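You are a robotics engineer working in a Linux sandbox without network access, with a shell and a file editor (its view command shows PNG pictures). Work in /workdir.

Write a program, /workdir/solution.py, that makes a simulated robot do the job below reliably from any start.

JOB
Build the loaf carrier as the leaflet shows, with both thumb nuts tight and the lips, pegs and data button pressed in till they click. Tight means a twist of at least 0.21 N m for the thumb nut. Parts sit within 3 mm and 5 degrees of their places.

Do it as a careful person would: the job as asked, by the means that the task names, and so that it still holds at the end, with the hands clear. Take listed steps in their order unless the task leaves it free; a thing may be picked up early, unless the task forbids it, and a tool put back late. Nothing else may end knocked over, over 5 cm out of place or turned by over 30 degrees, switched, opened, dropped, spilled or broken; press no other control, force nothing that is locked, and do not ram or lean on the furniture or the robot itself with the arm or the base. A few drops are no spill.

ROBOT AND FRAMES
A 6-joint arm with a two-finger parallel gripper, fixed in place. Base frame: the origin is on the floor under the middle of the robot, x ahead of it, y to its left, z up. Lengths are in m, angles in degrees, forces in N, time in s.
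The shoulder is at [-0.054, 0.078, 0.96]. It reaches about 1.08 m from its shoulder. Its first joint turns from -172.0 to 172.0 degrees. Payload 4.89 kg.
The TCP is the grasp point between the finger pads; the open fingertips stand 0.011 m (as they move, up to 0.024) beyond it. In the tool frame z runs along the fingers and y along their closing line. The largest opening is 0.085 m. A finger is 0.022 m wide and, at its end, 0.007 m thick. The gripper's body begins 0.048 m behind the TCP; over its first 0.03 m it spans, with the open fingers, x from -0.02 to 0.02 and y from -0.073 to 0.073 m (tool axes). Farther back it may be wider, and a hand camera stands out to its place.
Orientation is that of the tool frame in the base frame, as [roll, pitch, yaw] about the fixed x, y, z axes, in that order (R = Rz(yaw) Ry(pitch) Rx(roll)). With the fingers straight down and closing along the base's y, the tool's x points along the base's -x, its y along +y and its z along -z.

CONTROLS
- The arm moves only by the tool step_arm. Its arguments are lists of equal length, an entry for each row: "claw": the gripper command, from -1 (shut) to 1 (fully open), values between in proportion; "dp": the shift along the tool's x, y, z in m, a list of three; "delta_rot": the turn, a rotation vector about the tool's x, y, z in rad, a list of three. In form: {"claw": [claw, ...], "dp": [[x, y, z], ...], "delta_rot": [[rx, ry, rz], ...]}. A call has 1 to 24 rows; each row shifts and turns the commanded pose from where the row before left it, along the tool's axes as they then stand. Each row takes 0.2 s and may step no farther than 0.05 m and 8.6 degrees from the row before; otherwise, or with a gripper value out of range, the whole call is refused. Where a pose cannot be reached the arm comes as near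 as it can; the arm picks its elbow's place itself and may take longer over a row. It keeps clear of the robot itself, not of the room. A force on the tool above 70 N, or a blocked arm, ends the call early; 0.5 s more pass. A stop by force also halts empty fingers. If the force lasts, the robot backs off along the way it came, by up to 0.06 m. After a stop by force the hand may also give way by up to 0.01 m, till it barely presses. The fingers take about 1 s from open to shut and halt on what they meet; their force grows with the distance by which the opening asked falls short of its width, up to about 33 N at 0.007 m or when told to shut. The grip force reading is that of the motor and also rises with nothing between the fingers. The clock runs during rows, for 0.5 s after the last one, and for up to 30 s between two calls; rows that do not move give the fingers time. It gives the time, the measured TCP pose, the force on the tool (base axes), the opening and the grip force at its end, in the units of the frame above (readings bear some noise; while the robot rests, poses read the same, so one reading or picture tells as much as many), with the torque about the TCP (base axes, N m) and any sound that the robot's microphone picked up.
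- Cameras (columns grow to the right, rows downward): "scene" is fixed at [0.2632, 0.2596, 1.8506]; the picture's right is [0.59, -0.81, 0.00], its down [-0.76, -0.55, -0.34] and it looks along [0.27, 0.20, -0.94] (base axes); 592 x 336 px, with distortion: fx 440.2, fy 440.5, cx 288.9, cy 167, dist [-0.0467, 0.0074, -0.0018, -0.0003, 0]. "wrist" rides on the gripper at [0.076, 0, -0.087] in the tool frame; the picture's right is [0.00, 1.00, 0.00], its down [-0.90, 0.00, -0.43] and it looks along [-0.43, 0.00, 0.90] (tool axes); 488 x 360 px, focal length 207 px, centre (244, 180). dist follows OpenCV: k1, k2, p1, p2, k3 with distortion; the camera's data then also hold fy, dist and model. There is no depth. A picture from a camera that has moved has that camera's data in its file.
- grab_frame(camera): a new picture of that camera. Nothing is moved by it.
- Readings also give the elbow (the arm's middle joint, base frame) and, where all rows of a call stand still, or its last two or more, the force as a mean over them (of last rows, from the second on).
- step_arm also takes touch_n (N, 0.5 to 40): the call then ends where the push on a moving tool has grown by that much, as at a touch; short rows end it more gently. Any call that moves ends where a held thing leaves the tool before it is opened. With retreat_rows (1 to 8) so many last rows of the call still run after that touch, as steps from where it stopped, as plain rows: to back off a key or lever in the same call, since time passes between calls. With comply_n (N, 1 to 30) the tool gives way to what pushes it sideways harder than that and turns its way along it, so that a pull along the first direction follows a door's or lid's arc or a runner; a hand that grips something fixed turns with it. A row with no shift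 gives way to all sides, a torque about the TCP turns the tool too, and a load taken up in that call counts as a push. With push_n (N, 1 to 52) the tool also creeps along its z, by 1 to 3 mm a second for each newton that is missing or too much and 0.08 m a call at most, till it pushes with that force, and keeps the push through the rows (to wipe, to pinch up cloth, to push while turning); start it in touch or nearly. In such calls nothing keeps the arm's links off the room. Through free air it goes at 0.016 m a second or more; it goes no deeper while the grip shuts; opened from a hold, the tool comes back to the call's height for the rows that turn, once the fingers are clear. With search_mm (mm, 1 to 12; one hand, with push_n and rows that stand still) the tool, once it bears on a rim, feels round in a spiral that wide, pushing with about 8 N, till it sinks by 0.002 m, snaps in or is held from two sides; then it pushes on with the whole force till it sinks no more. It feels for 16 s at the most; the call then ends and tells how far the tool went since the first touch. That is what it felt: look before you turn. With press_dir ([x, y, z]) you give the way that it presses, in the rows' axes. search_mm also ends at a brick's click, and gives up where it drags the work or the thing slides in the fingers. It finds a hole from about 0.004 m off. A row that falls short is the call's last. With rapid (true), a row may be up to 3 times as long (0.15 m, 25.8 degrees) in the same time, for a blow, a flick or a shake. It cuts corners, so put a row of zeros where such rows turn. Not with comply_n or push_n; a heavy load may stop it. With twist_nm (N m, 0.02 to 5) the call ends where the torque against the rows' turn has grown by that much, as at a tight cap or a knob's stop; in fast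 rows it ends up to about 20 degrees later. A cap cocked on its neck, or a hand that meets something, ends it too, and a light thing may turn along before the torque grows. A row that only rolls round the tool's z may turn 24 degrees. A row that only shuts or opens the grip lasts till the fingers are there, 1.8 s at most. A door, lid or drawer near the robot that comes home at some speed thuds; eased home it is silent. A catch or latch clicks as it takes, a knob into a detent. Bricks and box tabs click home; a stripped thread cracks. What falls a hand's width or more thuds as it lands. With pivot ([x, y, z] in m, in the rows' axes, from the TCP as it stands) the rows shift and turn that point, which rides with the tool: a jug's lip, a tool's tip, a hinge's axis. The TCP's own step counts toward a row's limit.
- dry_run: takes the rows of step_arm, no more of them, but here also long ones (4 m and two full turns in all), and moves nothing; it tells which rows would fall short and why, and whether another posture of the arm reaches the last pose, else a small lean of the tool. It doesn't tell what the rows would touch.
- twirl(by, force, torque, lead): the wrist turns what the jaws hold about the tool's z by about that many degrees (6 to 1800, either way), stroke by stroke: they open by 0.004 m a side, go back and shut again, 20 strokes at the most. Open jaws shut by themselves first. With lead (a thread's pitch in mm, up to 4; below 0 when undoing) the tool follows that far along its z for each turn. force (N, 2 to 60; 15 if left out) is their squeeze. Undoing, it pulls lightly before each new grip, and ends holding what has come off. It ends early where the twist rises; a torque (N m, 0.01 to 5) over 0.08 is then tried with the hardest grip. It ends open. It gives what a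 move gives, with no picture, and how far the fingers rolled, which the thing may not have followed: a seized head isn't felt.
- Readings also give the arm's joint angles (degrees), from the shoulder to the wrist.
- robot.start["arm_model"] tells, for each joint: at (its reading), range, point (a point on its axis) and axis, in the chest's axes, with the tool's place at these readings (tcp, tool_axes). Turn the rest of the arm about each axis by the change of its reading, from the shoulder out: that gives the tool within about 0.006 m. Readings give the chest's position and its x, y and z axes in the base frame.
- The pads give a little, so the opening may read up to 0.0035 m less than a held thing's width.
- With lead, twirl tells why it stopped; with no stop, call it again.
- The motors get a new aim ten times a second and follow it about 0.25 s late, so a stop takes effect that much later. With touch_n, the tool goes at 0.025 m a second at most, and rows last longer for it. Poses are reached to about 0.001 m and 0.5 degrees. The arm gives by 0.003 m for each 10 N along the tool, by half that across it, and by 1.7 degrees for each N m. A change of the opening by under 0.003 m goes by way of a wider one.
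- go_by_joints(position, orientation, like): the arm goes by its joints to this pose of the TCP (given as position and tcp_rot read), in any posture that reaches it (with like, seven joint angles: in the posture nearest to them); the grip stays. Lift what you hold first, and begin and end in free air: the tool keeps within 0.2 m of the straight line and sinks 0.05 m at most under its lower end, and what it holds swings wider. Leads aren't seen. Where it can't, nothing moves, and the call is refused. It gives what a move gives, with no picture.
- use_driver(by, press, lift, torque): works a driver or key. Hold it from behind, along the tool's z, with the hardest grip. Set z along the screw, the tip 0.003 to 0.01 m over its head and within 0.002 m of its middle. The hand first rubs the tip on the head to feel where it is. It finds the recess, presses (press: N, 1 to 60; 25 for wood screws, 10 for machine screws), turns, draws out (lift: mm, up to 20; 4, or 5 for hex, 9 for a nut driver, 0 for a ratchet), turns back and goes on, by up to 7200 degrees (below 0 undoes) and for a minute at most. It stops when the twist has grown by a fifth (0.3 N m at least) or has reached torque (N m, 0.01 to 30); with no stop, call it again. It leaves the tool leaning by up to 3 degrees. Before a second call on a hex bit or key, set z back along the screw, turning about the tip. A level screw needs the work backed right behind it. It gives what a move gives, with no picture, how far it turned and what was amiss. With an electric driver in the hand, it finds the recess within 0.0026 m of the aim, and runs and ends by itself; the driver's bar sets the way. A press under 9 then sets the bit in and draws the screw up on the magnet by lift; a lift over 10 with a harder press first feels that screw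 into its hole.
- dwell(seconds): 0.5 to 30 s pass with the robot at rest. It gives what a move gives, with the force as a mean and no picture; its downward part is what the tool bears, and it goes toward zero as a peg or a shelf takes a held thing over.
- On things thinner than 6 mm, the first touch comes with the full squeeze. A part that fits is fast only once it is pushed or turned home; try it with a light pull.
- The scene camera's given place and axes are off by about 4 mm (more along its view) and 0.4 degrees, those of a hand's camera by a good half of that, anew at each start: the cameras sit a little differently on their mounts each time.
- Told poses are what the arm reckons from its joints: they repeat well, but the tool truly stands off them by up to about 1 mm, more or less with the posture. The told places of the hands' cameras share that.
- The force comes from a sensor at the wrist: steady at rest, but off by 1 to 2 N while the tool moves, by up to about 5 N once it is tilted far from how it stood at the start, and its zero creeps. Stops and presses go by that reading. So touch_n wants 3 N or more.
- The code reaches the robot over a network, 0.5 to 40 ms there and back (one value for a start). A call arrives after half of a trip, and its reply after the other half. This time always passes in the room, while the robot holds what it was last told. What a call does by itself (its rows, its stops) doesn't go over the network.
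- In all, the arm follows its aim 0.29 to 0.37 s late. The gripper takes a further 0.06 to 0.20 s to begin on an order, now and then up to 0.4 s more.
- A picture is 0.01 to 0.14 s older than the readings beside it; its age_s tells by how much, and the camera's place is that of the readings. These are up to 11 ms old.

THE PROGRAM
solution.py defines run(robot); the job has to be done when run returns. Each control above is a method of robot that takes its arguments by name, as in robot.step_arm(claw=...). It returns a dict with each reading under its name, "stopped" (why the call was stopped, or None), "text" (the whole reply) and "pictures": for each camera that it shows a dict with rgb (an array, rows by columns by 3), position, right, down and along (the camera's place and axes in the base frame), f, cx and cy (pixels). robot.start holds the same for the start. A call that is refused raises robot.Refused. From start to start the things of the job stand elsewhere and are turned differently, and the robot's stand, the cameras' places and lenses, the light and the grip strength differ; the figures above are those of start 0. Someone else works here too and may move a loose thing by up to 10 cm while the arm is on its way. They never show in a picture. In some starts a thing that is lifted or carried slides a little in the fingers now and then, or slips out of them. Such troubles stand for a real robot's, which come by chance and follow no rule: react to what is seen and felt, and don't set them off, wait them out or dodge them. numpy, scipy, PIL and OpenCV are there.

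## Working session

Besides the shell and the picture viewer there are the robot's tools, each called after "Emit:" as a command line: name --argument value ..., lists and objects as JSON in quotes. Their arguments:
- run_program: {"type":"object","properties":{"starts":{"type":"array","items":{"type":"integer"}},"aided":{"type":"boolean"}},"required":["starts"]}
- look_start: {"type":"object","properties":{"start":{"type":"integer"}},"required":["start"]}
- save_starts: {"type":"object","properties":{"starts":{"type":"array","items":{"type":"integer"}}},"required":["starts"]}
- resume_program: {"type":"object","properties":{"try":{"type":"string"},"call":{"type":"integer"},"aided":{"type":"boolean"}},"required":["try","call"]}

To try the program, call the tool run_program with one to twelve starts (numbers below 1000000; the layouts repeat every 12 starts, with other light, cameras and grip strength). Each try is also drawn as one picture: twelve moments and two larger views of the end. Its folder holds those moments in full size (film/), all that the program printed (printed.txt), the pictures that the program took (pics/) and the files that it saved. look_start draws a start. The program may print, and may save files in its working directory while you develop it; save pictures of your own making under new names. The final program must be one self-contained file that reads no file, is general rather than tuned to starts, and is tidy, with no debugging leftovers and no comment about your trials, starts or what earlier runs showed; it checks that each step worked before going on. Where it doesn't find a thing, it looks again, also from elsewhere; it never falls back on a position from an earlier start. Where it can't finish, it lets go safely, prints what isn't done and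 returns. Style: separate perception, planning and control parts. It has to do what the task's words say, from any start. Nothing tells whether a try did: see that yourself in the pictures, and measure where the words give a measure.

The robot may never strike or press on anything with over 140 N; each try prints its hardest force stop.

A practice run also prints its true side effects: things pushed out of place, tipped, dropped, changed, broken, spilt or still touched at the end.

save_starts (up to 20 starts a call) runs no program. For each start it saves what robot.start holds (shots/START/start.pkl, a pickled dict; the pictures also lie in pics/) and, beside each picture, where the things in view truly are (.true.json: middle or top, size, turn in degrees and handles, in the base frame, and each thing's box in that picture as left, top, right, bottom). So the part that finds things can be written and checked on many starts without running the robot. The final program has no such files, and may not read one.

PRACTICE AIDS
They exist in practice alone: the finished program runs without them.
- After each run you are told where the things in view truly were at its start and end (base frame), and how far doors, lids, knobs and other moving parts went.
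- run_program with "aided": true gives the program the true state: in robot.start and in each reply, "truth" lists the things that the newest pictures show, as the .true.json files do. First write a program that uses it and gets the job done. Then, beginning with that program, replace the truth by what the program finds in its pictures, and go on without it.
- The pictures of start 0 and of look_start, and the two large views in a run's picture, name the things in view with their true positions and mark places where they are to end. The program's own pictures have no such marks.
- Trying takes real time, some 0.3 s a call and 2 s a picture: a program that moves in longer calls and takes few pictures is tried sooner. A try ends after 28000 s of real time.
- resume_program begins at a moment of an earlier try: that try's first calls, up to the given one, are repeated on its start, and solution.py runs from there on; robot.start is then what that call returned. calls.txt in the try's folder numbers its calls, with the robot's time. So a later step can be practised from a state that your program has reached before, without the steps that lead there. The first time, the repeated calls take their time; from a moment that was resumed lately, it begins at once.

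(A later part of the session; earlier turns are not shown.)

```bash
cd /workdir; sed -n '/^class Solids/,$p' src/10_geometry.py; sed -n '/^class Thing/,/^class /p' src/30_fit.py; cat t13.py; cat src/00_head.py src/90_run.py
```

```text
class Solids:
    """A set of boxes and upright cylinders, each in a frame of its own."""

    def __init__(self, frames=(), halves=(), rounds=()):
        self.frames = np.array(frames, float).reshape(-1, 4, 4)
        self.halves = np.array(halves, float).reshape(-1, 3)
        self.rounds = np.array(rounds, bool).reshape(-1)

    def __len__(self):
        return len(self.rounds)

    @staticmethod
    def join(sets):
        sets = list(sets) or [Solids()]
        return Solids(np.concatenate([s.frames for s in sets]),
                      np.concatenate([s.halves for s in sets]),
                      np.concatenate([s.rounds for s in sets]))

    def moved(self, T):
        return Solids(T @ self.frames, self.halves, self.rounds)

    def grown(self, by):
        return Solids(self.frames, np.maximum(self.halves + by, 1e-5), self.rounds)

    def subset(self, keep):
        return Solids(self.frames[keep], self.halves[keep], self.rounds[keep])

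    def near(self, point, radius):
        return self.subset(self.distances([point])[:, 0] < radius)

    def _local(self, points):
        offsets = np.asarray(points, float)[None] - self.frames[:, None, :3, 3]
        return offsets @ self.frames[:, :3, :3]

    def distances(self, points):
        """Signed distance from each solid (rows) to each point (columns)."""
        q = np.abs(self._local(points))
        d = q - self.halves[:, None]
        r = self.rounds
        d[r, :, 0] = np.hypot(q[r, :, 0], q[r, :, 1]) - self.halves[r, None, 0]
        d[r, :, 1] = -1.0
        outside = np.maximum(d, 0)
        return np.sqrt(np.einsum('spk,spk->sp', outside, outside)) + np.minimum(d.max(axis=2), 0)

    def distance(self, points):
        if not len(self):
            return np.full(len(points), 1.0)
        return self.distances(points).min(axis=0)

    def hide(self, eye, points):
        """Tells for each point whether a solid lies between it and the eye."""
        if not len(self) or not len(points):
            return np.zeros(len(points), bool)
        o = self._local([eye])
        d = self._local(points) - o
        d[np.abs(d) < 1e-12] = 1e-12
        h = self.halves[:, None]
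        a, b = (-h - o) / d, (h - o) / d
        enter, leave = np.minimum(a, b), np.maximum(a, b)
        r = self.rounds
        qa = (d[r, :, :2] ** 2).sum(axis=2)
        qb = (d[r, :, :2] * o[r, :, :2]).sum(axis=2)
        qc = (o[r, :, :2] ** 2).sum(axis=2) - h[r, :, 0] ** 2
        disc = qb ** 2 - qa * qc
        root = np.sqrt(np.maximum(disc, 0))
        enter[r, :, 0] = np.where(disc > 0, (-qb - root) / qa, 2.0)
        leave[r, :, 0] = (-qb + root) / qa
        enter, leave = enter.max(axis=2), leave.min(axis=2)
        return ((enter < leave) & (enter < 1) & (leave > 0)).any(axis=0)

    def skin(self, spacing):
        """Points spread over the surfaces."""
        out = []
        for T, h, is_round in zip(self.frames, self.halves, self.rounds):
            ticks = [np.linspace(-e, e, int(np.ceil(2 * e / spacing)) + 1) for e in h]
            grid = np.stack(np.meshgrid(*ticks, indexing='ij'), -1).reshape(-1, 3)
            grid = grid[(np.abs(np.abs(grid) - h) < 1e-9).any(axis=1)]
            if is_round:
                reach = np.abs(grid[:, :2]).max(axis=1, keepdims=True)
                grid[:, :2] = unit(grid[:, :2]) * reach
            out.append(apply(T, grid))
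        return np.concatenate(out)


class Shape:
    """A rigid part: solids for contact and occlusion, edges for fitting it to pictures."""

    SPACING = 0.003

    def __init__(self):
        self.solids = Solids()
        self.points = np.zeros((0, 3))
        self.tangents = np.zeros((0, 3))
        self.inward = np.zeros((0, 3))      # on a hole's rim: the way into the hole
        self.tubes = []

    def _edges(self, points, tangents, inward=0.0):
        self.points = np.vstack([self.points, points])
        self.tangents = np.vstack([self.tangents, np.broadcast_to(tangents, points.shape)])
        self.inward = np.vstack([self.inward, np.broadcast_to(inward, points.shape)])
        return self

    def solid(self, T, half, is_round=False):
        self.solids = Solids.join([self.solids, Solids([T], [half], [is_round])])
        return self

    def block(self, low, high):
        low, high = np.array(low, float), np.array(high, float)
        return self.solid(pose((low + high) / 2), np.abs(high - low) / 2)

    def line(self, a, b, spacing=None):
        a, b = np.array(a, float), np.array(b, float)
        n = max(2, int(round(np.linalg.norm(b - a) / (spacing or self.SPACING))))
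        s = (np.arange(n) + 1.0) / (n + 1)
        return self._edges(a + s[:, None] * (b - a), unit(b - a))

    def loop(self, corners, spacing=None):
        for a, b in zip(corners, np.roll(corners, -1, axis=0)):
            self.line(a, b, spacing)
        return self

    def prism(self, corners, depth, spacing=None):
        corners = np.array(corners, float)
        self.loop(corners, spacing).loop(corners + depth, spacing)
        for c in corners:
            self.line(c, c + depth, spacing)
        return self

    def box(self, low, high, spacing=None):
        (a, b, c), (d, e, f) = low, high
        self.prism([(a, b, c), (d, b, c), (d, e, c), (a, e, c)], (0, 0, f - c), spacing)
        return self.block(low, high)

    def circle(self, x, y, z, r, hole=False):
        n = int(np.clip(2 * np.pi * r / 0.002, 14, 40))
        a = (np.arange(n) + 0.5) * 2 * np.pi / n
        out = np.stack([np.cos(a), np.sin(a), 0 * a], 1)
        return self._edges((x, y, z) + r * out, np.cross(Z, out), -out if hole else 0.0)

    def hole(self, x, y, z, r):
        return self.circle(x, y, z, r, hole=True)

    def cylinder(self, x, y, z0, z1, r, rims=(True, True)):
        for z, shown in zip((z0, z1), rims):
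            if shown:
                self.circle(x, y, z, r)
        self.tubes.append((x, y, z0, z1, r))
        return self.solid(pose((x, y, (z0 + z1) / 2)), (r, r, (z1 - z0) / 2), True)

    def add(self, other, T):
        """Takes in another shape that stands upright at T."""
        self.solids = Solids.join([self.solids, other.solids.moved(T)])
        self.tubes += [(*apply(T, (x, y, z0)), z1 + T[2, 3], r) for x, y, z0, z1, r in other.tubes]
        R = T[:3, :3].T
        return self._edges(apply(T, other.points), other.tangents @ R, other.inward @ R)

    @cached_property
    def skin(self):
        return self.solids.skin(0.005)

    @cached_property
    def middle(self):
        return np.mean(self.extent(np.eye(3)), axis=0)

    def extent(self, R):
        """The lowest and highest coordinates of the shape, turned by R."""
        points = self.skin @ R.T
        return points.min(axis=0), points.max(axis=0)

    def outline(self, eye):
        """Edge points, tangents and hole directions as seen from an eye in the part's frame."""
        points, tangents, inward = [self.points], [self.tangents], [self.inward]
        for x, y, z0, z1, r in self.tubes:
            away = eye[:2] - (x, y)
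            far = np.linalg.norm(away)
            if far < 1.5 * r:
                continue
            n = max(2, int(round((z1 - z0) / self.SPACING)))
            heights = z0 + (z1 - z0) * (np.arange(n) + 1.0) / (n + 1)
            for side in (-1, 1):
                a = np.arctan2(away[1], away[0]) + side * np.arccos(r / far)
                points.append(np.stack([np.full(n, x + r * np.cos(a)),
                                        np.full(n, y + r * np.sin(a)), heights], 1))
                tangents.append(np.tile(Z, (n, 1)))
                inward.append(np.zeros((n, 3)))
        return np.vstack(points), np.vstack(tangents), np.vstack(inward)


class Thing:
    """A thing in the room. While it is held, `grip` is its pose in the tool frame."""

    def __init__(self, kind, T, shape=None):
        self.kind, self.T, self.shape = kind, T, shape or SHAPES[kind]
        self.grip = None
        self.place = None           # its pose on the floor, once it is mounted
        self.fast = False           # clicked in or screwed tight, if it needs to be
        self.match = 0.0            # how well the pictures agreed with it the last time
        self.doubt = 0.4            # a poorer match than this calls for a closer look
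        self.focus = None           # solids near which its edges count most
        self.failed = set()         # the holds that have not worked on it where it lies

    @property
    def p(self):
        return self.T[:3, 3]

    @property
    def middle(self):
        return apply(self.T, self.shape.middle)

    def pose_in(self, view):
        return self.T if self.grip is None else view.tool @ self.grip

    def solids(self, view=None):
        return self.shape.solids.moved(self.T if view is None else self.pose_in(view))


class Mount:
from dv import *
import time,sys,pickle
start=pickle.load(open('shots/0/start.pkl','rb'))
def world(s):
    err,W,bench=pickle.load(open(f'/tmp/all{s}.pkl','rb'))
    return Scene([Thing(k,T) for k,T in W],bench)
def execute(sc,P,tool,move,log):
    t=move.thing; pk=move.pick
    r=P.space(pk.opening).route(tool,backed(pk.tool))
    t.T=t.T@pk.spin; t.grip=aligned(inverse(pk.tool)@t.T,move.hold)
    up=shifted(pk.tool,PULL_OUT*Z)
    d=P.drop(t,t.grip,move.hold.width,move.site)
    if d is None: log.append('NODROP'); t.grip=None; return tool
    seat=frame_of(move.site)@d.goal@d.spin@inverse(t.grip)
    r2=P.space(move.hold.width,t).route(up,shifted(seat,(move.site.entry+HOVER)*Z))
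    t.grip=None
    if move.site.base is sc.floor: sc.mount(t,d.goal,True)
    else: t.T=frame_of(move.site)@d.goal
    log.append('%s%s c%.1f l%.0f%s%s'%(t.kind[:3],'' if t.place is not None else '>'+(move.site.base.kind if move.site.base else 'bench'),move.cost,move.hold.lean,'' if r else ' NOROUTE1','' if r2 else ' NOROUTE2'))
    return backed(seat)
if __name__=='__main__':
  for s in map(int,sys.argv[1:]):
    sc=world(s); c=Chain(start); P=Planner(c,sc.things); S=Strategy(P,sc); log=[]; t0=time.time()
    tool=pose((0.5,0.3,1.05),facing(0))
    for kind in PLACES:
        n=0
        while sc.free_places(kind) and n<10:
            n+=1; t1=time.time(); m=S.toward_carrier(kind)
            if not m: log.append('STUCK '+kind); break
            tool=execute(sc,P,tool,m,log)
            if time.time()-t1>3: log[-1]+=' (%.0fs)'%(time.time()-t1)
        if kind=='lip':
            for t in S.in_floors_way():
                m=S.parking(t); log.append('way')
                if m: tool=execute(sc,P,tool,m,log)
                else: log.append('NOPARK')
            d=S.drag()
            if d:
                log.append('DRAG %s c%s spare %s'%((d.shift*1000).round(),np.round(gap(sc.floor.T,d.poses[-1]),3),np.round(S._nut_reach(d.poses[-1]),3)))
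                for h in (0.03,0.06,0.133):
                    T=P.reach_for(apply(sc.floor.T,d.rod+h*Z),0.03,0.008,(0,15,30,45))
                    if T is not None: log.append('h%.2f l%.0f'%(h,180-tilt(T))); break
                else: log.append('NOGRIP')
                sc.set_floor(d.poses[-1])
            for t in sc.loose(*STUBBY):
                if S.shut_in_later(t):
                    m=S.parking(t); log.append('early')
                    if m: tool=execute(sc,P,tool,m,log)
                    else: log.append('NOPARK')
    print(s,'%.0fs'%(time.time()-t0),' | '.join(log),flush=True)
"""Builds the loaf carrier."""

import copy
import itertools
from collections import namedtuple
from functools import cached_property, lru_cache

import cv2
import numpy as np
from scipy import ndimage
from scipy.spatial import cKDTree
from scipy.spatial.transform import Rotation

def run(robot):
    job = Job(robot)
    try:
        job.build()
    except (Impasse, Trouble, robot.Refused) as trouble:
        print(f'Stopping: {trouble}.')
    finally:
        job.finish()
```

```bash
cd /workdir; grep -n "Setback\|^==" runs/022_start23/log.txt | tail -32 | cut -c1-150; n=$(grep -n "does not click" runs/022_start23/log.txt | head -1 | cut -d: -f1); sed -n "$((n-28)),$((n+2))p" runs/022_start23/log.txt | cut -c1-170
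```

```text
1243:== t1434 #767 TIGHTEN nut [680.1 173.3 880.5] [ 0.  -0.  -0.3] m0.75
1246:== t1437 #769 CARRY button [382.3 -44.  746.7] [-0.  0. -0.] m0.77 -> floor cost 0.4 lean 7 open 40
1258:== DROPPED button [545.  16. 920.] 5 7
1260:Setback: a part has slipped in the fingers.
1262:== t1454 #779 REVIEW [544.  17. 920.]
1277:== t1463 #785 CARRY button [489.4 -53.2 747. ] [-0.  0.  0.] m0.67 -> floor cost 0.1 lean 0 open 40
1306:Setback: the button does not click.
1308:== t1496 #803 REVIEW [681. 369. 881.]
1309:== t1496 #803 LOCATE_FLOOR
1355:== t1537 #827 PRESS button [681.1 369.6 880.5] [ 0.  -0.  -0.2] m0.51
1362:== t1545 #831 CARRY button [681.2 369.5 884.7] [ 0.  -0.  -0.2] m0.80 -> floor cost 0.0 lean 0 open 40
1391:Setback: the button does not click.
1393:== t1569 #849 REVIEW [681. 369. 881.]
1394:== t1569 #849 LOCATE_FLOOR
1440:== t1612 #873 PRESS button [681.3 369.4 880.5] [-0.  -0.  -0.2] m0.48
1447:== t1619 #877 CARRY button [681.1 369.3 883.5] [-0.  -0.  -0.2] m0.79 -> floor cost 0.0 lean 0 open 40
1476:Setback: the button does not click.
1478:== t1644 #895 REVIEW [681. 369. 881.]
1479:== t1644 #895 LOCATE_FLOOR
1525:== t1686 #919 PRESS button [681.3 369.6 880.5] [-0.  -0.  -0.2] m0.64
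1532:== t1693 #923 CARRY button [681.1 369.4 884.7] [-0.  -0.  -0.2] m0.80 -> floor cost 0.0 lean 0 open 40
1561:Setback: the button does not click.
1563:== t1718 #941 REVIEW [681. 369. 881.]
1564:== t1718 #941 LOCATE_FLOOR
1610:== t1758 #965 PRESS button [681.4 369.6 880.6] [-0.  -0.  -0.2] m0.60
1617:== t1766 #969 CARRY button [681.4 369.6 884.8] [-0.  -0.  -0.2] m0.80 -> floor cost 0.0 lean 0 open 40
1646:Setback: the button does not click.
1648:== t1790 #987 REVIEW [681. 370. 881.]
1649:== t1790 #987 LOCATE_FLOOR
1695:== t1831 #1011 PRESS button [681.2 369.4 880.6] [-0.  -0.  -0.2] m0.49
1702:== t1838 #1015 CARRY button [681.2 369.3 883.6] [-0.  -0.  -0.2] m0.80 -> floor cost 0.0 lean 0 open 40
1731:Setback: the button does not click.
  #786 t1468 step_15  [489.1 -53.7 818.7] [-179.8, 0.1, -165.0] F[-0.7, 0.0, 0.5] T[0.02, -0.14, 0.01] w40.1  
  #787 pic
 track button [486.5 -53.4 747. ] [ 0. -0. 15.] m0.78 TRUE none
  #788 t1469 step_2  [486.3 -53.7 808.3] [-179.8, 0.1, -165.0] F[-1.0, 0.0, 0.3] T[0.03, -0.15, 0.01] w40.1  
  #789 t1471 step_7 touch_n=8 [486.4 -53.8 773.7] [-179.8, 0.1, -165.0] F[-0.7, 0.0, 0.5] T[0.0, -0.13, 0.01] w40.1  
  #790 t1472 step_1  [486.4 -53.8 773.7] [-179.8, 0.1, -165.0] F[-1.0, 0.2, 0.5] T[-0.02, -0.17, 0.01] w23.5  
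  #791 t1474 step_6  [486.2 -53.9 791.4] [-179.8, 0.1, -165.0] F[-0.9, 0.1, -0.8] T[-0.01, -0.14, -0.01] w23.5  
  #792 pic
 was button(hand) [-0.2  0.  26.7] [-180.    -0.1  180. ] m0.78
 hand slid=True button(hand) [-1.1 -0.  30.7] [-180.    -0.5 -180. ] m0.53 TRUE none
  #793 t1480 step_22  [679.2 368.8 936.3] [-179.9, 0.5, -165.1] F[-0.9, -0.2, 0.1] T[0.05, -0.11, 0.0] w23.5  
  #794 pic
 was button(hand) [-1.1 -0.  30.7] [-180.    -0.5 -180. ] m0.53
 hand slid=True button(hand) [-2.6 -0.1 33. ] [ 180.    -0.6 -180. ] m0.66 TRUE none
 floor 0.79 floor [635.1 369.5 756.5] [ 0.  -0.  -0.2] m0.00 TRUE-believed [-0.1  0.5  0. ] yaw -90.0 tilt 0
  #795 t1482 step_3 touch_n=7 [678.4 369.3 925.4] [-179.9, 0.5, -165.5] F[-1.2, -0.2, 0.1] T[0.05, -0.17, 0.01] w23.5  
  #796 t1483 step_2  [678.4 369.3 925.3] [-179.9, 0.5, -165.5] F[-0.8, 0.1, 0.0] T[0.0, -0.12, 0.01] w23.5  
  #797 t1484 step_2  [677.8 368.2 925.3] [-179.9, 0.5, -165.0] F[-0.9, 0.1, -0.5] T[-0.01, -0.15, 0.02] w23.5  
 lined [0.3 0.4 0.2] 0.27
  #798 t1486 step_9 touch_n=7 [677.7 368.5 914.9] [-179.9, 0.5, -165.0] F[-0.5, 0.4, 1.1] T[-0.02, -0.14, 0.02] w23.5 stopped in row 9: touch 
 left 1.4
  #799 t1488 step_5 touch_n=15 [677.8 368.5 914.9] [-179.9, 0.6, -165.0] F[-0.3, 0.1, 1.2] T[0.0, -0.16, 0.0] w23.5 stopped in row 5: touch 
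 left 1.4
  #800 t1490 step_7 touch_n=25 [678.2 368.7 914.6] [-179.9, 1.0, -165.1] F[-1.2, -0.1, 3.0] T[0.03, -0.2, 0.01] w23.5 stopped in row 7: touch 
 left 1.1
  #801 t1493 step_8 touch_n=33 [679.3 368.7 909. ] [179.9, 1.2, -165.1] F[-1.4, 0.7, 20.5] T[0.05, -0.17, -0.01] w23.5  
 left -4.5
  #802 t1495 step_6  [678.5 369.  939.4] [-179.9, 0.6, -165.1] F[-0.8, -0.6, -0.5] T[0.1, -0.11, -0.02] w23.5  
Setback: the button does not click.
  #803 t1496 step_3  [678.5 369.  939.3] [-179.9, 0.6, -165.1] F[-0.6, -0.5, -0.5] T[0.09, -0.09, -0.03] w23.5  
== t1496 #803 REVIEW [681. 369. 881.]
```

```bash
cd /workdir; n=$(grep -n "floor is not where" runs/022_start12/log.txt | head -1 | cut -d: -f1); sed -n "$((n-26)),$((n+16))p" runs/022_start12/log.txt | cut -c1-170
```

```text
  #340 t656 step_8 touch_n=12 [663.8 237.5 861.4] [-179.2, 22.9, -176.5] F[-1.2, -1.0, -2.7] T[0.04, 0.0, -0.06] w16.0 stopped in row 8: touch 
 left 0.2
  #341 pic
 was end plate(hand) [48.4 -0.  92.7] [ 179.9  -24.5 -180. ] m0.65
 hand slid=False end plate(hand) [48.4 -0.1 92.7] [ 179.9  -24.5 -180. ] m0.62 TRUE-believed [-0.2  0.2 -0.1] yaw -87.0 tilt 1
  #342 t658 step_1  [664.7 238.3 861.5] [-179.2, 22.8, -176.4] F[0.1, -0.3, 0.0] T[0.06, 0.04, 0.0] w24.5  
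  #343 t660 step_6  [646.8 237.6 902.8] [-179.2, 22.8, -176.4] F[0.2, 0.3, -0.3] T[0.0, 0.04, -0.03] w24.5  
  #344 pic
 floor 0.77 floor [644.  432.2 756.8] [ 0.  -0.   3.8] m0.00 TRUE-believed [-0.  -0.2 -0.3] yaw -86.0 tilt 0
 height -0.6 end plate [657.1 236.6 756.7] [ 0.  -0.   3.8] m0.77 TRUE-believed [ 0.9 -0.6  0.3] yaw -87.0 tilt 0
== t660 #344 CARRY end plate [659.5 809.8 743.9] [-0.  -0.   0.2] m0.00 -> floor cost 3.7 lean 55 open 32
  #345 t666 step_22  [612.5 809.9 872.8] [179.8, 55.1, 179.9] F[0.2, -0.5, 0.1] T[0.1, 0.08, 0.03] w32.3  
  #346 pic
 track end plate [658.8 809.9 743.9] [-0.  -0.  -0.3] m0.73 TRUE-believed [1.2 0.1 0.1] yaw -90.0 tilt 0
  #347 t667 step_2  [620.8 810.2 867.2] [179.8, 55.1, 179.4] F[0.6, -0.3, -0.3] T[0.07, 0.09, -0.02] w32.3  
  #348 t669 step_7 touch_n=8 [648.8 809.7 847.1] [179.8, 55.1, 179.4] F[0.6, -0.5, -0.6] T[0.07, 0.05, 0.0] w32.3  
  #349 t670 step_1  [648.9 809.7 847.2] [179.8, 55.1, 179.4] F[0.3, -0.6, -0.4] T[0.08, 0.0, 0.08] w16.0  
  #350 t672 step_6  [648.8 810.5 865.1] [179.8, 55.0, 179.4] F[0.6, -0.5, -3.6] T[0.08, 0.05, -0.01] w16.0  
  #351 pic
 was end plate(hand) [79.   0.  67.2] [ 180.   -55.1 -180. ] m0.73
 hand slid=False end plate(hand) [78.4 -0.2 68.5] [-180.   -54.6  179.9] m0.74 TRUE-believed [-0.3  0.5  0.5] yaw -90.0 tilt 0
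  #352 t676 step_13  [ 620.6  627.5 1021.2] [179.4, 54.6, -177.1] F[0.6, -0.5, -2.8] T[0.09, 0.17, 0.03] w16.0  
  #353 pic
 was end plate(hand) [78.4 -0.2 68.5] [-180.   -54.6  179.9] m0.74
 hand slid=False end plate(hand) [78.4 -0.2 68.6] [-179.9  -54.6  179.9] m0.72 TRUE-believed [ 0.2 -0.   0.4] yaw -86.0 tilt 1
 floor 0.00 floor [644.  432.2 756.8] [ 0.  -0.   3.8] m0.00 TRUE-believed [-0.  -0.2 -0.3] yaw -86.0 tilt 0
Setback: the floor is not where it was.
  #354 t677 step_3  [ 620.6  627.6 1021.1] [179.4, 54.6, -177.1] F[0.4, -0.5, -3.0] T[0.08, 0.12, 0.02] w16.0  
== t677 #354 REVIEW [644. 432. 757.]
== t677 #354 LOCATE_FLOOR
  #355 t681 step_12  [622.1 551.7 943.9] [179.9, 19.4, -176.4] F[-0.1, 0.5, -2.5] T[-0.03, -0.01, -0.03] w16.0  
  #356 pic
  #357 t684 step_13  [637.9 311.5 943.6] [179.9, 19.0, -176.4] F[0.1, 0.1, -2.9] T[0.02, -0.01, 0.0] w16.0  
  #358 pic
  #359 t687 step_10  [709.7 436.9 992.5] [179.9, -5.9, -176.2] F[-0.1, 0.3, -2.3] T[-0.01, -0.14, 0.03] w16.0  
  #360 pic
 floor 0.77 floor [643.8 431.8 756.8] [ 0.  -0.   3.9] m0.00 TRUE-believed [ 0.2  0.2 -0.3] yaw -86.0 tilt 0
  #361 t691 step_9  [699.2 395.7 962.6] [179.9, -6.0, 146.4] F[0.0, 0.4, -2.8] T[-0.1, -0.08, 0.03] w16.0  
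  #362 pic
  #363 t694 step_13  [645.6 433.9 944.3] [179.8, 14.0, -143.9] F[-0.2, 0.2, -3.0] T[0.03, -0.08, -0.01] w16.0  
  #364 pic
  #365 t698 step_15  [635.3 449.7 942.9] [-179.8, 9.1, -63.6] F[0.1, 0.2, -2.5] T[0.05, 0.04, 0.03] w16.0  
  #366 pic
```

```bash
cd /workdir; sed -n '1355,1392p' runs/022_start23/log.txt | cut -c1-190; grep -n "Setback\|^==\|Stopping" runs/022_start23/log.txt | sed -n '28,52p' | cut -c1-130
```

```text
== t1537 #827 PRESS button [681.1 369.6 880.5] [ 0.  -0.  -0.2] m0.51
  #828 t1539 step_4  [680.4 369.5 945.5] [179.6, -0.6, -149.5] F[-1.0, 0.1, 0.0] T[0.03, -0.14, -0.02] w0.0  
  #829 t1542 step_14 touch_n=38 [681.7 370.4 928.3] [-179.9, -0.1, -149.3] F[-1.2, -0.1, 2.7] T[-0.02, -0.15, -0.01] w0.0 stopped in row 14: touch 
  #830 t1545 step_7  [681.4 370.2 967.3] [-179.5, 0.1, -149.3] F[-1.2, 0.2, -0.7] T[-0.01, -0.18, -0.03] w0.0  
  #831 pic
 floor 0.75 floor [635.2 369.7 756.5] [ 0.  -0.  -0.2] m0.00 TRUE-believed [-0.2  0.3 -0. ] yaw -90.0 tilt 0
 height 4.2 button [681.2 369.5 880.5] [ 0.  -0.  -0.2] m0.80 TRUE none
== t1545 #831 CARRY button [681.2 369.5 884.7] [ 0.  -0.  -0.2] m0.80 -> floor cost 0.0 lean 0 open 40
  #832 t1546 step_4  [681.3 370.2 955.7] [-179.5, 0.1, -165.0] F[-0.6, 0.2, 0.0] T[-0.01, -0.11, 0.0] w40.1  
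  #833 pic
 track button [681.6 369.5 884.7] [-0.  -0.  14.8] m0.60 TRUE none
  #834 t1548 step_2  [682.4 369.7 944.8] [-179.5, 0.1, -165.0] F[-0.5, 0.1, 0.1] T[0.0, -0.05, 0.02] w40.1  
  #835 t1550 step_7 touch_n=8 [682.3 369.6 910.2] [-179.5, 0.1, -165.0] F[-0.6, -0.1, 0.3] T[0.05, -0.1, -0.01] w40.1  
  #836 t1551 step_1  [682.3 369.6 910.3] [-179.5, 0.1, -165.0] F[-0.8, -0.1, 0.4] T[0.05, -0.12, -0.01] w23.5  
  #837 t1553 step_6  [682.4 369.5 928.5] [-179.5, 0.1, -165.0] F[-0.9, 0.0, -0.6] T[0.03, -0.12, -0.01] w23.5  
  #838 pic
 was button(hand) [ 0.7  0.  25.6] [-180.    -0.1 -180. ] m0.60
 hand slid=False button(hand) [ 0.3 -0.1 26.7] [-180.    -0.3  180. ] m0.66 TRUE none
  #839 t1555 step_3  [682.4 369.5 932.7] [-179.9, 0.5, -165.0] F[-0.7, 0.2, -0.9] T[-0.03, -0.11, -0.03] w23.5  
  #840 pic
 was button(hand) [ 0.3 -0.1 26.7] [-180.    -0.3  180. ] m0.66
 hand slid=False button(hand) [ 0.1 -0.1 27.1] [-180.    -0.3  180. ] m0.64 TRUE none
 floor 0.79 floor [635.1 369.6 756.5] [ 0.  -0.  -0.2] m0.00 TRUE-believed [-0.   0.4 -0. ] yaw -90.0 tilt 0
  #841 t1556 step_4 touch_n=7 [682.1 369.6 917.7] [-179.9, 0.5, -165.0] F[-0.8, 0.0, 0.3] T[0.01, -0.12, 0.01] w23.5  
  #842 t1558 step_2  [682.2 369.6 917.9] [-179.9, 0.5, -165.0] F[-0.7, 0.0, 0.2] T[0.02, -0.1, 0.02] w23.5  
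  #843 t1559 step_2  [680.1 369.5 919.6] [-179.9, 0.5, -165.0] F[-0.5, 0.3, -0.5] T[-0.02, -0.09, 0.0] w23.5  
 lined [0.8 0.  0. ] 0.30
  #844 t1561 step_10 touch_n=7 [680.4 369.7 910.2] [-179.8, 0.5, -165.0] F[-0.8, 0.2, 0.8] T[-0.01, -0.18, 0.03] w23.5 stopped in row 9: touch 
 left 2.6
  #845 t1563 step_6 touch_n=15 [680.6 369.8 910. ] [-179.9, 0.5, -165.0] F[-0.5, 0.4, 0.9] T[-0.01, -0.17, 0.02] w23.5 stopped in row 6: touch 
 left 2.4
  #846 t1565 step_7 touch_n=25 [681.2 370.1 906.7] [-179.9, 0.9, -165.0] F[-3.9, -1.4, 22.0] T[-0.03, -0.02, 0.0] w23.5  
 left -0.9
  #847 t1566 step_2 touch_n=33 [681.6 369.9 905.6] [180.0, 0.9, -165.0] F[-3.7, 0.8, 24.1] T[-0.06, -0.09, 0.0] w23.5  
 left -2.0
  #848 t1568 step_6  [680.5 369.7 934.1] [-179.9, 0.5, -165.0] F[-0.7, 0.0, -0.6] T[0.03, -0.12, 0.0] w23.5  
Setback: the button does not click.
  #849 t1569 step_3  [680.6 369.7 934. ] [-179.9, 0.5, -165.0] F[-1.0, 0.0, -0.8] T[0.03, -0.16, -0.02] w23.5  
541:== t669 #352 REVIEW [685. 454. 985.]
542:== t669 #352 LOCATE_FLOOR
565:== t688 #364 CARRY rod [565.6  79.7 756. ] [-0. -0.  0.] m0.73 -> floor cost 0.0 lean 0 open 28
577:== DROPPED rod [ 684.  341. 1018.] 10 12
579:Setback: a part has slipped in the fingers.
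581:== t710 #374 REVIEW [ 684.  342. 1017.]
582:== t710 #374 LOCATE_FLOOR
604:== t730 #386 CARRY rod [565.5 137.  756. ] [-0. -0.  0.] m0.52 -> floor cost 0.0 lean 0 open 28
631:== t756 #402 CARRY rod [625.6  21.8 756. ] [-0.  0.  0.] m0.71 -> floor cost 0.0 lean 0 open 28
658:== t783 #418 CARRY rod [625.8  79.6 756. ] [-0.  0.  0.] m0.77 -> floor cost 0.0 lean 0 open 28
685:== t809 #434 CARRY rod [625.3 137.6 755.9] [-0. -0.  0.] m0.60 -> floor cost 0.1 lean 0 open 28
712:== t834 #450 CARRY rod [667.  681.8 761.7] [  0.1 -90.    0. ] m0.52 -> rod rack cost 7.2 lean 70 open 28
716:Setback: the rod does not look as expected.
717:== t839 #452 REVIEW [608. 686. 762.]
739:== t861 #464 CARRY rod [673.4 723.7 761.8] [  0.1 -90.    0. ] m0.49 -> rod rack cost 7.8 lean 70 open 28
743:Setback: the rod does not look as expected.
744:== t866 #466 REVIEW [614. 727. 762.]
756:== t876 #472 CARRY rod [671.  723.5 761.8] [-180.  -90. -180.] m0.35 -> rod rack cost 7.8 lean 70 open 28
765:Setback: the rod is not between the fingers.
766:== t891 #479 REVIEW [560. 727. 785.]
778:== t900 #485 CARRY rod [671.1 803.3 761.7] [-179.5  -90.   179.4] m0.40 -> rod rack cost 8.2 lean 55 open 28
787:Setback: the rod is not between the fingers.
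788:== t913 #492 REVIEW [556. 805. 784.]
801:== t928 #499 CARRY rod [660.1 733.5 761.9] [ -0.3 -90.    0. ] m0.52 -> rod rack cost 7.8 lean 70 open 28
811:Setback: the rod is not between the fingers.
```

```bash
cd /workdir; n=$(grep -n "floor is not where" runs/022_start12/log.txt | head -1 | cut -d: -f1); sed -n "$((n+17)),$((n+140))p" runs/022_start12/log.txt | grep -v "step_\|pic$" | cut -c1-150; sed -n '/^def scores/,/^def fit/p' src/30_fit.py
```

```text
 height None divider [491.  729.8 756. ] [0. 0. 0.] m0.00 TRUE-believed [  33.  -100.8  -33.5] yaw 4.0 tilt 87
 found 
 was end plate(hand) [78.4 -0.2 68.6] [-179.9  -54.6  179.9] m0.72
 hand slid=False end plate(hand) [78.4 -0.2 68.7] [-179.9  -54.6  179.9] m0.74 TRUE-believed [-0.4  0.3  0.5] yaw -86.0 tilt 0
 floor 0.00 floor [643.8 431.8 756.8] [ 0.  -0.   3.9] m0.00 TRUE-believed [ 0.2  0.2 -0.3] yaw -86.0 tilt 0
Setback: the floor is not where it was.
== t708 #369 REVIEW [644. 432. 757.]
== t708 #369 LOCATE_FLOOR
 floor 0.77 floor [643.8 431.8 756.8] [ 0.  -0.   3.9] m0.00 TRUE-believed [ 0.2  0.2 -0.3] yaw -86.0 tilt 0
 height None divider [491.  729.8 756. ] [0. 0. 0.] m0.00 TRUE-believed [  33.  -100.8  -33.5] yaw 4.0 tilt 87
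 height None divider [490.9 809.8 756. ] [0. 0. 0.] m0.00 TRUE-believed [  33.1 -180.8  -33.5] yaw 4.0 tilt 87
 found 
 was end plate(hand) [78.4 -0.2 68.7] [-179.9  -54.6  179.9] m0.74
 hand slid=False end plate(hand) [78.3 -0.1 68.8] [-180.   -54.6  179.9] m0.77 TRUE-believed [-0.   0.2  0.7] yaw -90.0 tilt 1
 lined [ 0.1 -0.3  0.5] 0.34
 left -0.3
 track end plate [820.  -81.4 740. ] [-0.  -0.   0.3] m0.74 TRUE-believed [1.  0.4 0. ] yaw -90.0 tilt 0
== t748 #391 CARRY end plate [820.  -81.4 740. ] [-0.  -0.   0.3] m0.74 -> floor cost 0.2 lean 7 open 32
 track end plate [820.9 -81.7 739.9] [-0.  -0.   0.3] m0.89 TRUE-believed [0.1 0.7 0.1] yaw -90.0 tilt 0
 was end plate(hand) [ 19.9  -0.  101.9] [180.   -6.8 180. ] m0.89
 hand slid=False end plate(hand) [ 19.8   0.1 102.5] [-179.9   -6.8 -179.8] m0.84 TRUE-believed [-0.4 -0.3  0.8] yaw -90.0 tilt 0
 was end plate(hand) [ 19.8   0.1 102.5] [-179.9   -6.8 -179.8] m0.84
 hand slid=False end plate(hand) [ 19.7   0.2 102.6] [-179.9   -6.8 -179.8] m0.78 TRUE-believed [-0.7 -0.4  0.6] yaw -86.0 tilt 0
 floor 0.84 floor [643.8 431.6 756.8] [ 0.  -0.   3.8] m0.00 TRUE-believed [ 0.2  0.4 -0.3] yaw -86.0 tilt 0
 lined [-0.2  0.1 -0.2] 0.17
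 left 105.7
 left 20.3
 left 9.9
 left 9.1
 left 9.0
 left 14.8
 left 14.8
 left 14.7
 left 9.2
 left 9.2
 left 9.0
 left 14.9
 left 14.9
 left 14.9
 left 14.9
 left 14.9
 left 14.8
 left 15.1
 left 15.1
 left 15.1
 left 15.0
 left 15.0
 left 14.9
Setback: the end plate does not go in.
def scores(thing, views, others, moves):
    """How many of a thing's edge points lie on edges after each of some moves (given in the
    tool frame if it is held), and how many points there are."""
    total, count = np.zeros(len(moves)), 0.0
    for view in views:
        edges = Edges(thing, view, others)
        if len(edges):
            poses = moves @ thing.T if thing.grip is None else view.tool @ moves @ thing.grip
            total += np.concatenate([edges.scores(part) for part in
                                     np.array_split(poses, len(poses) * len(edges) // 200000 + 1)])
            count += edges.weight.sum()
    return total, max(count, 1.0)


def sweep(thing, views, others, moves, penalty=0.0):
    """Makes the best of some moves. Returns the share of the points that then lie on edges."""
    total, count = scores(thing, views, others, moves)
    best = np.argmax(total - penalty)
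    if thing.grip is None:
        thing.T = moves[best] @ thing.T
    else:
        thing.grip = moves[best] @ thing.grip
    return total[best] / count
```

```bash
cd /workdir; for r in 021_start13 021_start14 021_start20 021_start21 022_start19 022_start15; do echo $r; awk '/CARRY (button|peg).*-> floor/{p=1;printf "\n  %s %s %s %s: ",$5,$(NF-2),$(NF-4),$2} /CARRY (lip|div|end|rod|rail|nut)/{p=0} p&&/^ left/{printf "%s ",$2} p&&/heard/{match($0,/touch_n=[0-9]+/); a=substr($0,RSTART,RLENGTH); match($0,/heard=.*/); printf "[%s %s] ",a,substr($0,RSTART+6,12)} p&&/SEARCH-MM/{printf "S "}' runs/$r/log.txt; echo; done; grep -n "CARRY rail" -A45 runs/022_start23/log.txt | grep "left\|height\|hand\|Setback" | cut -c1-150; ls runs/022_start23 runs/022_start23/film
```

```text
021_start13

  button 0 0.8 t1042: 
  button 15 1.9 t1062: 4.8 [touch_n=20 snap] -0.9 
  peg 0 0.0 t1100: 4.4 [touch_n=20 snap] -0.5 -0.7 
  peg 45 7.4 t1153: [ thud, thud] 
021_start14

  button 0 0.0 t1080: 4.0 [touch_n=20 snap] -0.5 
  peg 0 0.3 t1105: 5.5 [touch_n=20 snap] 0.0 
  peg 0 0.0 t1134: 5.4 [touch_n=20 snap] 0.3 
021_start20

  button 0 0.0 t1187: 3.9 [touch_n=15 snap] -0.7 
  peg 0 0.0 t1215: 5.2 [touch_n=20 snap] -0.3 
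  peg 15 3.7 t1241: 5.0 [touch_n=20 snap] -0.5 
021_start21

  button 0 0.3 t1066: 4.0 [touch_n=15 snap] -0.1 
  peg 0 0.0 t1091: 5.5 [touch_n=20 snap] 0.2 
  peg 0 0.0 t1119: 5.0 [touch_n=20 snap] 0.0 
022_start19

022_start15

1119- was rail(hand) [-0.6 -0.  18.8] [-180.   -0.   90.] m0.95
1120- hand slid=False rail(hand) [-1.5 -0.1 18.7] [180.   -0.   90.1] m0.84 TRUE-believed [0.7 0.3 0.5] yaw -90.0 tilt 0
1123- was rail(hand) [-1.5 -0.1 18.7] [180.   -0.   90.1] m0.84
1124- hand slid=False rail(hand) [-1.5 -0.1 18.7] [180.   -0.   90.1] m0.72 TRUE-believed [0.4 1.2 0.4] yaw -90.0 tilt 0
1139- left 0.7
1144- height 0.6 rail [680.8 369.2 872.5] [ 0.  -0.  -0.3] m0.90 TRUE-believed [ 0.2 -0.2  0.5] yaw -90.0 tilt 0
1154- was nut(hand) [-0.6 -0.  29.8] [180.  -0. 180.] m0.79
1155- hand slid=False nut(hand) [-1.1 -0.  30.3] [ 180.   -0. -180.] m0.73 TRUE-believed [-0.2  0.5  0.8] yaw -157.0 tilt 0
runs/022_start23:
calls.txt
film
film.png
log.txt
pics
printed.txt
solution.py
states.pkl

runs/022_start23/film:
00_0s.png
01_65s.png
02_117s.png
03_194s.png
04_306s.png
05_426s.png
06_656s.png
07_860s.png
08_1063s.png
09_1308s.png
10_1530s.png
11_1882s.png
```

```bash
cd /workdir; cat t31.py; n=$(grep -n "end plate does not go in" runs/022_start12/log.txt | head -1 | cut -d: -f1); sed -n "$((n-76)),$((n-50))p" runs/022_start12/log.txt | cut -c1-160;  sed -n "$((n)),$((n+110))p" runs/022_start12/log.txt | grep -v "step_" | cut -c1-130 | head -60
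```

```text
# raw pictures: t31.py run:call ...
from rp import *
ims=[]; C={}
for spec in sys.argv[1:]:
    name,ns=spec.split(':')
    R=C.setdefault(name,Run(name))
    for n in ns.split(','):
        n=min(k for k in R.pics if k>=int(n)); im=R.view(n).rgb[:,:,::-1].copy(); cv2.putText(im,'%s:%d'%(name[-2:],n),(5,15),0,0.5,(0,255,255),1); ims.append(im)
pack(ims,W=1970)
  #394 t752 step_2  [824.6 -81.9 877.7] [-179.8, 6.8, -179.7] F[-0.1, 0.5, 0.3] T[-0.06, 0.0, 0.0] w32.3  
  #395 t755 step_7 touch_n=8 [828.6 -81.8 843.4] [-179.8, 6.8, -179.7] F[0.2, 0.3, 1.0] T[-0.04, 0.05, 0.01] w32.3  
  #396 t756 step_1  [828.6 -81.8 843.5] [-179.8, 6.8, -179.7] F[0.6, 0.1, 0.7] T[0.01, 0.07, 0.0] w16.0  
  #397 t758 step_6  [828.6 -81.8 861.6] [-179.8, 6.8, -179.7] F[-0.2, 0.6, -3.3] T[-0.06, -0.02, -0.02] w16.0  
  #398 pic
 was end plate(hand) [ 19.9  -0.  101.9] [180.   -6.8 180. ] m0.89
 hand slid=False end plate(hand) [ 19.8   0.1 102.5] [-179.9   -6.8 -179.8] m0.84 TRUE-believed [-0.4 -0.3  0.8] yaw -90.0 tilt 0
  #399 t764 step_24  [ 682.6  577.2 1052.7] [-179.7, 6.6, -176.4] F[-0.1, 0.2, -2.7] T[0.01, 0.01, 0.0] w16.0  
  #400 t766 step_6  [ 639.1  629.2 1017.9] [-179.6, 6.5, -175.9] F[0.2, 0.3, -2.6] T[-0.03, 0.04, 0.01] w16.0  
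  #401 pic
 was end plate(hand) [ 19.8   0.1 102.5] [-179.9   -6.8 -179.8] m0.84
 hand slid=False end plate(hand) [ 19.7   0.2 102.6] [-179.9   -6.8 -179.8] m0.78 TRUE-believed [-0.7 -0.4  0.6] yaw -86.0 tilt 0
 floor 0.84 floor [643.8 431.6 756.8] [ 0.  -0.   3.8] m0.00 TRUE-believed [ 0.2  0.4 -0.3] yaw -86.0 tilt 0
  #402 t768 step_3 touch_n=7 [ 637.5  627.8 1007.1] [-179.9, 7.0, -175.9] F[0.1, 0.3, -2.3] T[-0.02, 0.03, 0.0] w16.0  
  #403 t769 step_2  [ 637.5  627.7 1007. ] [-179.9, 6.9, -175.9] F[-0.1, 0.6, -2.2] T[-0.06, 0.01, -0.01] w16.0  
  #404 t770 step_2  [ 638.4  627.6 1007.2] [-179.9, 6.9, -175.9] F[0.4, 0.5, -2.7] T[-0.05, 0.06, -0.01] w16.0  
 lined [-0.2  0.1 -0.2] 0.17
  #405 t775 step_20 touch_n=7 [639.1 627.8 966.7] [-179.9, 6.9, -175.9] F[0.0, 0.8, -2.5] T[-0.08, 0.08, 0.0] w16.0  
 left 105.7
  #406 t779 step_18 touch_n=7 [638.7 627.5 881.3] [-179.9, 6.9, -175.9] F[0.1, 0.0, -2.5] T[0.01, 0.01, 0.02] w16.0  
 left 20.3
  #407 t782 step_14 touch_n=7 [638.9 627.4 870.9] [-179.9, 6.4, -175.9] F[0.1, 0.4, -1.6] T[0.0, 0.05, 0.0] w16.0 stopped in row 10: touch 
 left 9.9
  #408 t783 step_9 touch_n=12 [638.9 627.6 870.1] [-179.8, 6.7, -176.3] F[0.3, 1.3, -0.8] T[-0.1, -0.02, -0.02] w16.0 stopped in row 6: touch 
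 left 9.1
  #409 t785 step_9 touch_n=17 [638.9 627.7 870. ] [-179.8, 6.7, -176.3] F[-0.3, 0.6, 1.2] T[-0.07, -0.01, -0.01] w16.0 stopped in row 7: touch 
 left 9.0
Setback: the end plate does not go in.
== t835 #441 REVIEW [631. 627. 757.]
== t835 #441 LOCATE_FLOOR
  #443 pic
  #445 pic
  #447 pic
 floor 0.78 floor [643.9 431.7 756.8] [ 0.  -0.   3.9] m0.00 TRUE-believed [ 0.1  0.3 -0.3] yaw -86.0 tilt 0
  #449 pic
  #451 pic
  #453 pic
 track divider [511.3 658.2 750.7] [ 85.9 -10.8  20.1] m0.79 TRUE-believed [0.3 0.5 1.1] yaw 4.0 tilt 87
 reconsidered True divider [511.3 658.2 750.7] [ 85.9 -10.8  20.1] m0.79 TRUE-believed [0.3 0.5 1.1] yaw 4.0 tilt 87
 height None divider [491.  729.8 756. ] [0. 0. 0.] m0.00 TRUE-believed [  31.  -100.8  -33.5] yaw 4.0 tilt 87
 height None divider [490.9 809.8 756. ] [0. 0. 0.] m0.00 TRUE-believed [  31.1 -180.8  -33.5] yaw 4.0 tilt 87
 found 
  #455 pic
 was end plate(hand) [ 19.7   0.2 102.6] [-179.9   -6.8 -179.8] m0.78
 hand slid=False end plate(hand) [ 19.8   0.2 102.6] [-179.9   -6.9 -179.9] m0.76 TRUE-believed [-0.9  0.5  0.5] yaw -86.0 tilt 1
 floor 0.83 floor [643.7 431.6 756.8] [ 0.  -0.   3.8] m0.00 TRUE-believed [ 0.3  0.5 -0.3] yaw -86.0 tilt 0
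 lined [-0.   0.4  0.2] 0.31
 left 124.2
 left 124.1
 left 123.7
 SEARCH-MM
 left 91.9
 left 85.0
 left 27.6
 left 17.4
 left 9.4
 left 9.3
 left 15.6
 left 15.3
 left 15.3
 left 15.8
 left 9.0
 left 8.8
 left 15.4
 left 15.3
 left 15.2
 left 5.9
 left -0.5
  #488 pic
 was end plate(hand) [ 19.8   0.2 102.6] [-179.9   -6.9 -179.9] m0.76
 hand slid=False end plate(hand) [ 19.7   0.2 102.7] [-179.9   -6.8 -179.9] m0.71 TRUE-believed [ 0.1 -0.3  0.5] yaw -87.0 tilt 0
  #491 pic
 floor 0.83 floor [644.2 432.  756.8] [ 0.  -0.   3.6] m0.00 TRUE-believed [-0.2  0.  -0.3] yaw -86.0 tilt 0
 height 0.0 end plate [631.9 627.6 756.8] [ 0.  -0.   3.6] m0.85 TRUE-believed [0.1 0.4 0.2] yaw -87.0 tilt 0
== t932 #491 CARRY rod [614.8  21.9 756. ] [-0.   0.   0.1] m0.65 -> floor cost 0.0 lean 0 open 28
  #493 pic
 track rod [615.1  22.  756. ] [ -0.   -0.  -14.9] m0.58 TRUE-believed [-0.1 -0.   0. ] yaw -90.0 tilt 0
  #498 pic
 was rod(hand) [  0.3   0.  108.2] [ 180.    -0.2 -180. ] m0.58
 hand slid=False rod(hand) [  0.8  -0.1 108.5] [179.9  -0.2 180. ] m0.62 TRUE-believed [-0.1  0.3 -0.2] yaw -90.0 tilt 0
== DROPPED rod [ 684.  531. 1022.] 16 18
Setback: a part has slipped in the fingers.
== t952 #501 REVIEW [ 684.  532. 1021.]
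== t952 #501 LOCATE_FLOOR
  #503 pic
  #505 pic
```

```bash
cd /workdir; for r in runs/02[012]_start*; do awk -v r=${r#runs/} '/^==/{p=0} /CARRY end plate.*-> floor/{p=1;printf "\n%s lean %s: ",r,$(NF-2)} p&&/^ left/{printf "%s ",$2} p&&/SEARCH-MM/{printf "S "} p&&/^ hand/{h=$0} p&&/^ lined/{match(h,/TRUE-believed.*/); printf "{%s} ",substr(h,RSTART+14)}' $r/log.txt; done; python3 t31.py 022_start23:831,833,840,813 022_start12:443,451,455,488
```

```text
020_start12 lean 25: {[-0.   0.3 -0.1] yaw -87.0 tilt 0} 106.6 21.5 8.2 0.3 
020_start12 lean 55: 
020_start12 lean 55: {[-0.8  0.4  0.5] yaw -87.0 tilt 0} 140.0 139.5 136.2 S {[-0.2 -0.3  0. ] yaw -90.0 tilt 1} -0.1 
020_start13 lean 35: {[1.1 0.3 0.6] yaw -77.0 tilt 0} 106.6 20.7 0.2 
020_start13 lean 55: 
020_start13 lean 55: 
020_start13 lean 55: 
020_start13 lean 55: {[-0.8  0.1  0.2] yaw -77.0 tilt 0} 138.6 109.4 109.6 109.2 108.9 S 
020_start15 lean 25: {[ 0.2 -0.6  0.3] yaw -87.0 tilt 0} 106.6 21.0 0.1 
020_start15 lean 45: {[ 0.6 -0.5  0.4] yaw -87.0 tilt 0} 106.5 20.0 0.4 
020_start16 lean 35: {[ 0.8 -0.1  1.2] yaw -83.0 tilt 0} 140.2 139.8 139.7 S 
020_start17 lean 25: {[-0.1  0.6  1.6] yaw -86.0 tilt 1} 124.2 124.1 123.7 S 
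020_start19 lean 7: {[-0.8  0.7  0.2] yaw -90.0 tilt 1} 124.1 124.0 123.9 S {[-0.6 -0.1  0.1] yaw -90.0 tilt 1} -0.2 
020_start22 lean 15: {[-0.2 -0.6 -0.5] yaw -86.0 tilt 0} 124.8 104.7 20.2 0.7 
020_start22 lean 45: {[ 1.1 -0.3 -0.4] yaw -86.0 tilt 0} 124.8 124.7 124.6 S 
021_start13 lean 35: {[0.6 0.3 0.2] yaw -79.0 tilt 0} 106.2 19.9 -0.2 
021_start13 lean 7: {[-1.1  0.2  1.3] yaw -79.0 tilt 0} 105.5 20.5 -0.6 
021_start14 lean 25: {[-0.7 -0.3 -0.2] yaw -89.0 tilt 0} 123.9 105.7 21.1 0.6 
021_start14 lean 55: 
021_start14 lean 55: {[ 0.7 -0.2  0.6] yaw -89.0 tilt 0} 107.1 21.5 0.3 
021_start20 lean 45: {[ 0.5 -0.2 -0.6] yaw -82.0 tilt 0} 141.0 140.8 140.5 S 106.6 21.5 1.1 
021_start20 lean 25: {[-0.2 -0.8  0.2] yaw -83.0 tilt 0} 123.5 105.1 20.5 0.0 
021_start21 lean 0: {[-1.3 -0.3  0.9] yaw -90.0 tilt 0} 124.6 124.5 123.5 S 107.0 21.2 -0.1 
021_start21 lean 0: {[-0.7  0.4  0.4] yaw -90.0 tilt 1} 124.4 124.4 123.8 S 107.2 20.4 16.6 16.0 15.4 0.2 
022_start12 lean 25: {[-0.8 -0.7  0.5] yaw -86.0 tilt 0} 123.8 123.7 123.7 S 105.5 20.3 8.3 0.2 
022_start12 lean 55: 
022_start12 lean 7: {[-0.7 -0.4  0.6] yaw -86.0 tilt 0} 105.7 20.3 9.9 9.1 9.0 14.8 14.8 14.7 9.2 9.2 9.0 14.9 14.9 14.9 14.9 14.9 14.8 15.1 15.1 15.1 15.0 15.0 14.9 
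022_start15 lean 25: {[-0.7 -0.1  1.2] yaw -87.0 tilt 0} 106.9 21.2 -0.1 
022_start15 lean 45: {[0.7 0.2 0.6] yaw -87.0 tilt 0} 105.5 20.7 0.1 
022_start19 lean 7: {[-0.4 -0.3 -0.2] yaw -90.0 tilt 0} 124.4 124.5 124.2 S 105.8 19.5 0.6 
022_start19 lean 35: {[-0.   0.1 -0.4] yaw -90.0 tilt 0} 124.6 124.3 123.9 S 105.8 20.8 16.4 16.0 15.4 16.4 15.9 15.4 8.1 0.5 
022_start23 lean 15: {[-0.1  0.  -0.2] yaw -90.0 tilt 0} 106.7 21.3 0.4 
022_start23 lean 45: {[-0.  -0.3  0.8] yaw -91.0 tilt 0} 124.4 124.3 123.6 S 106.9 20.0 1.2 
```

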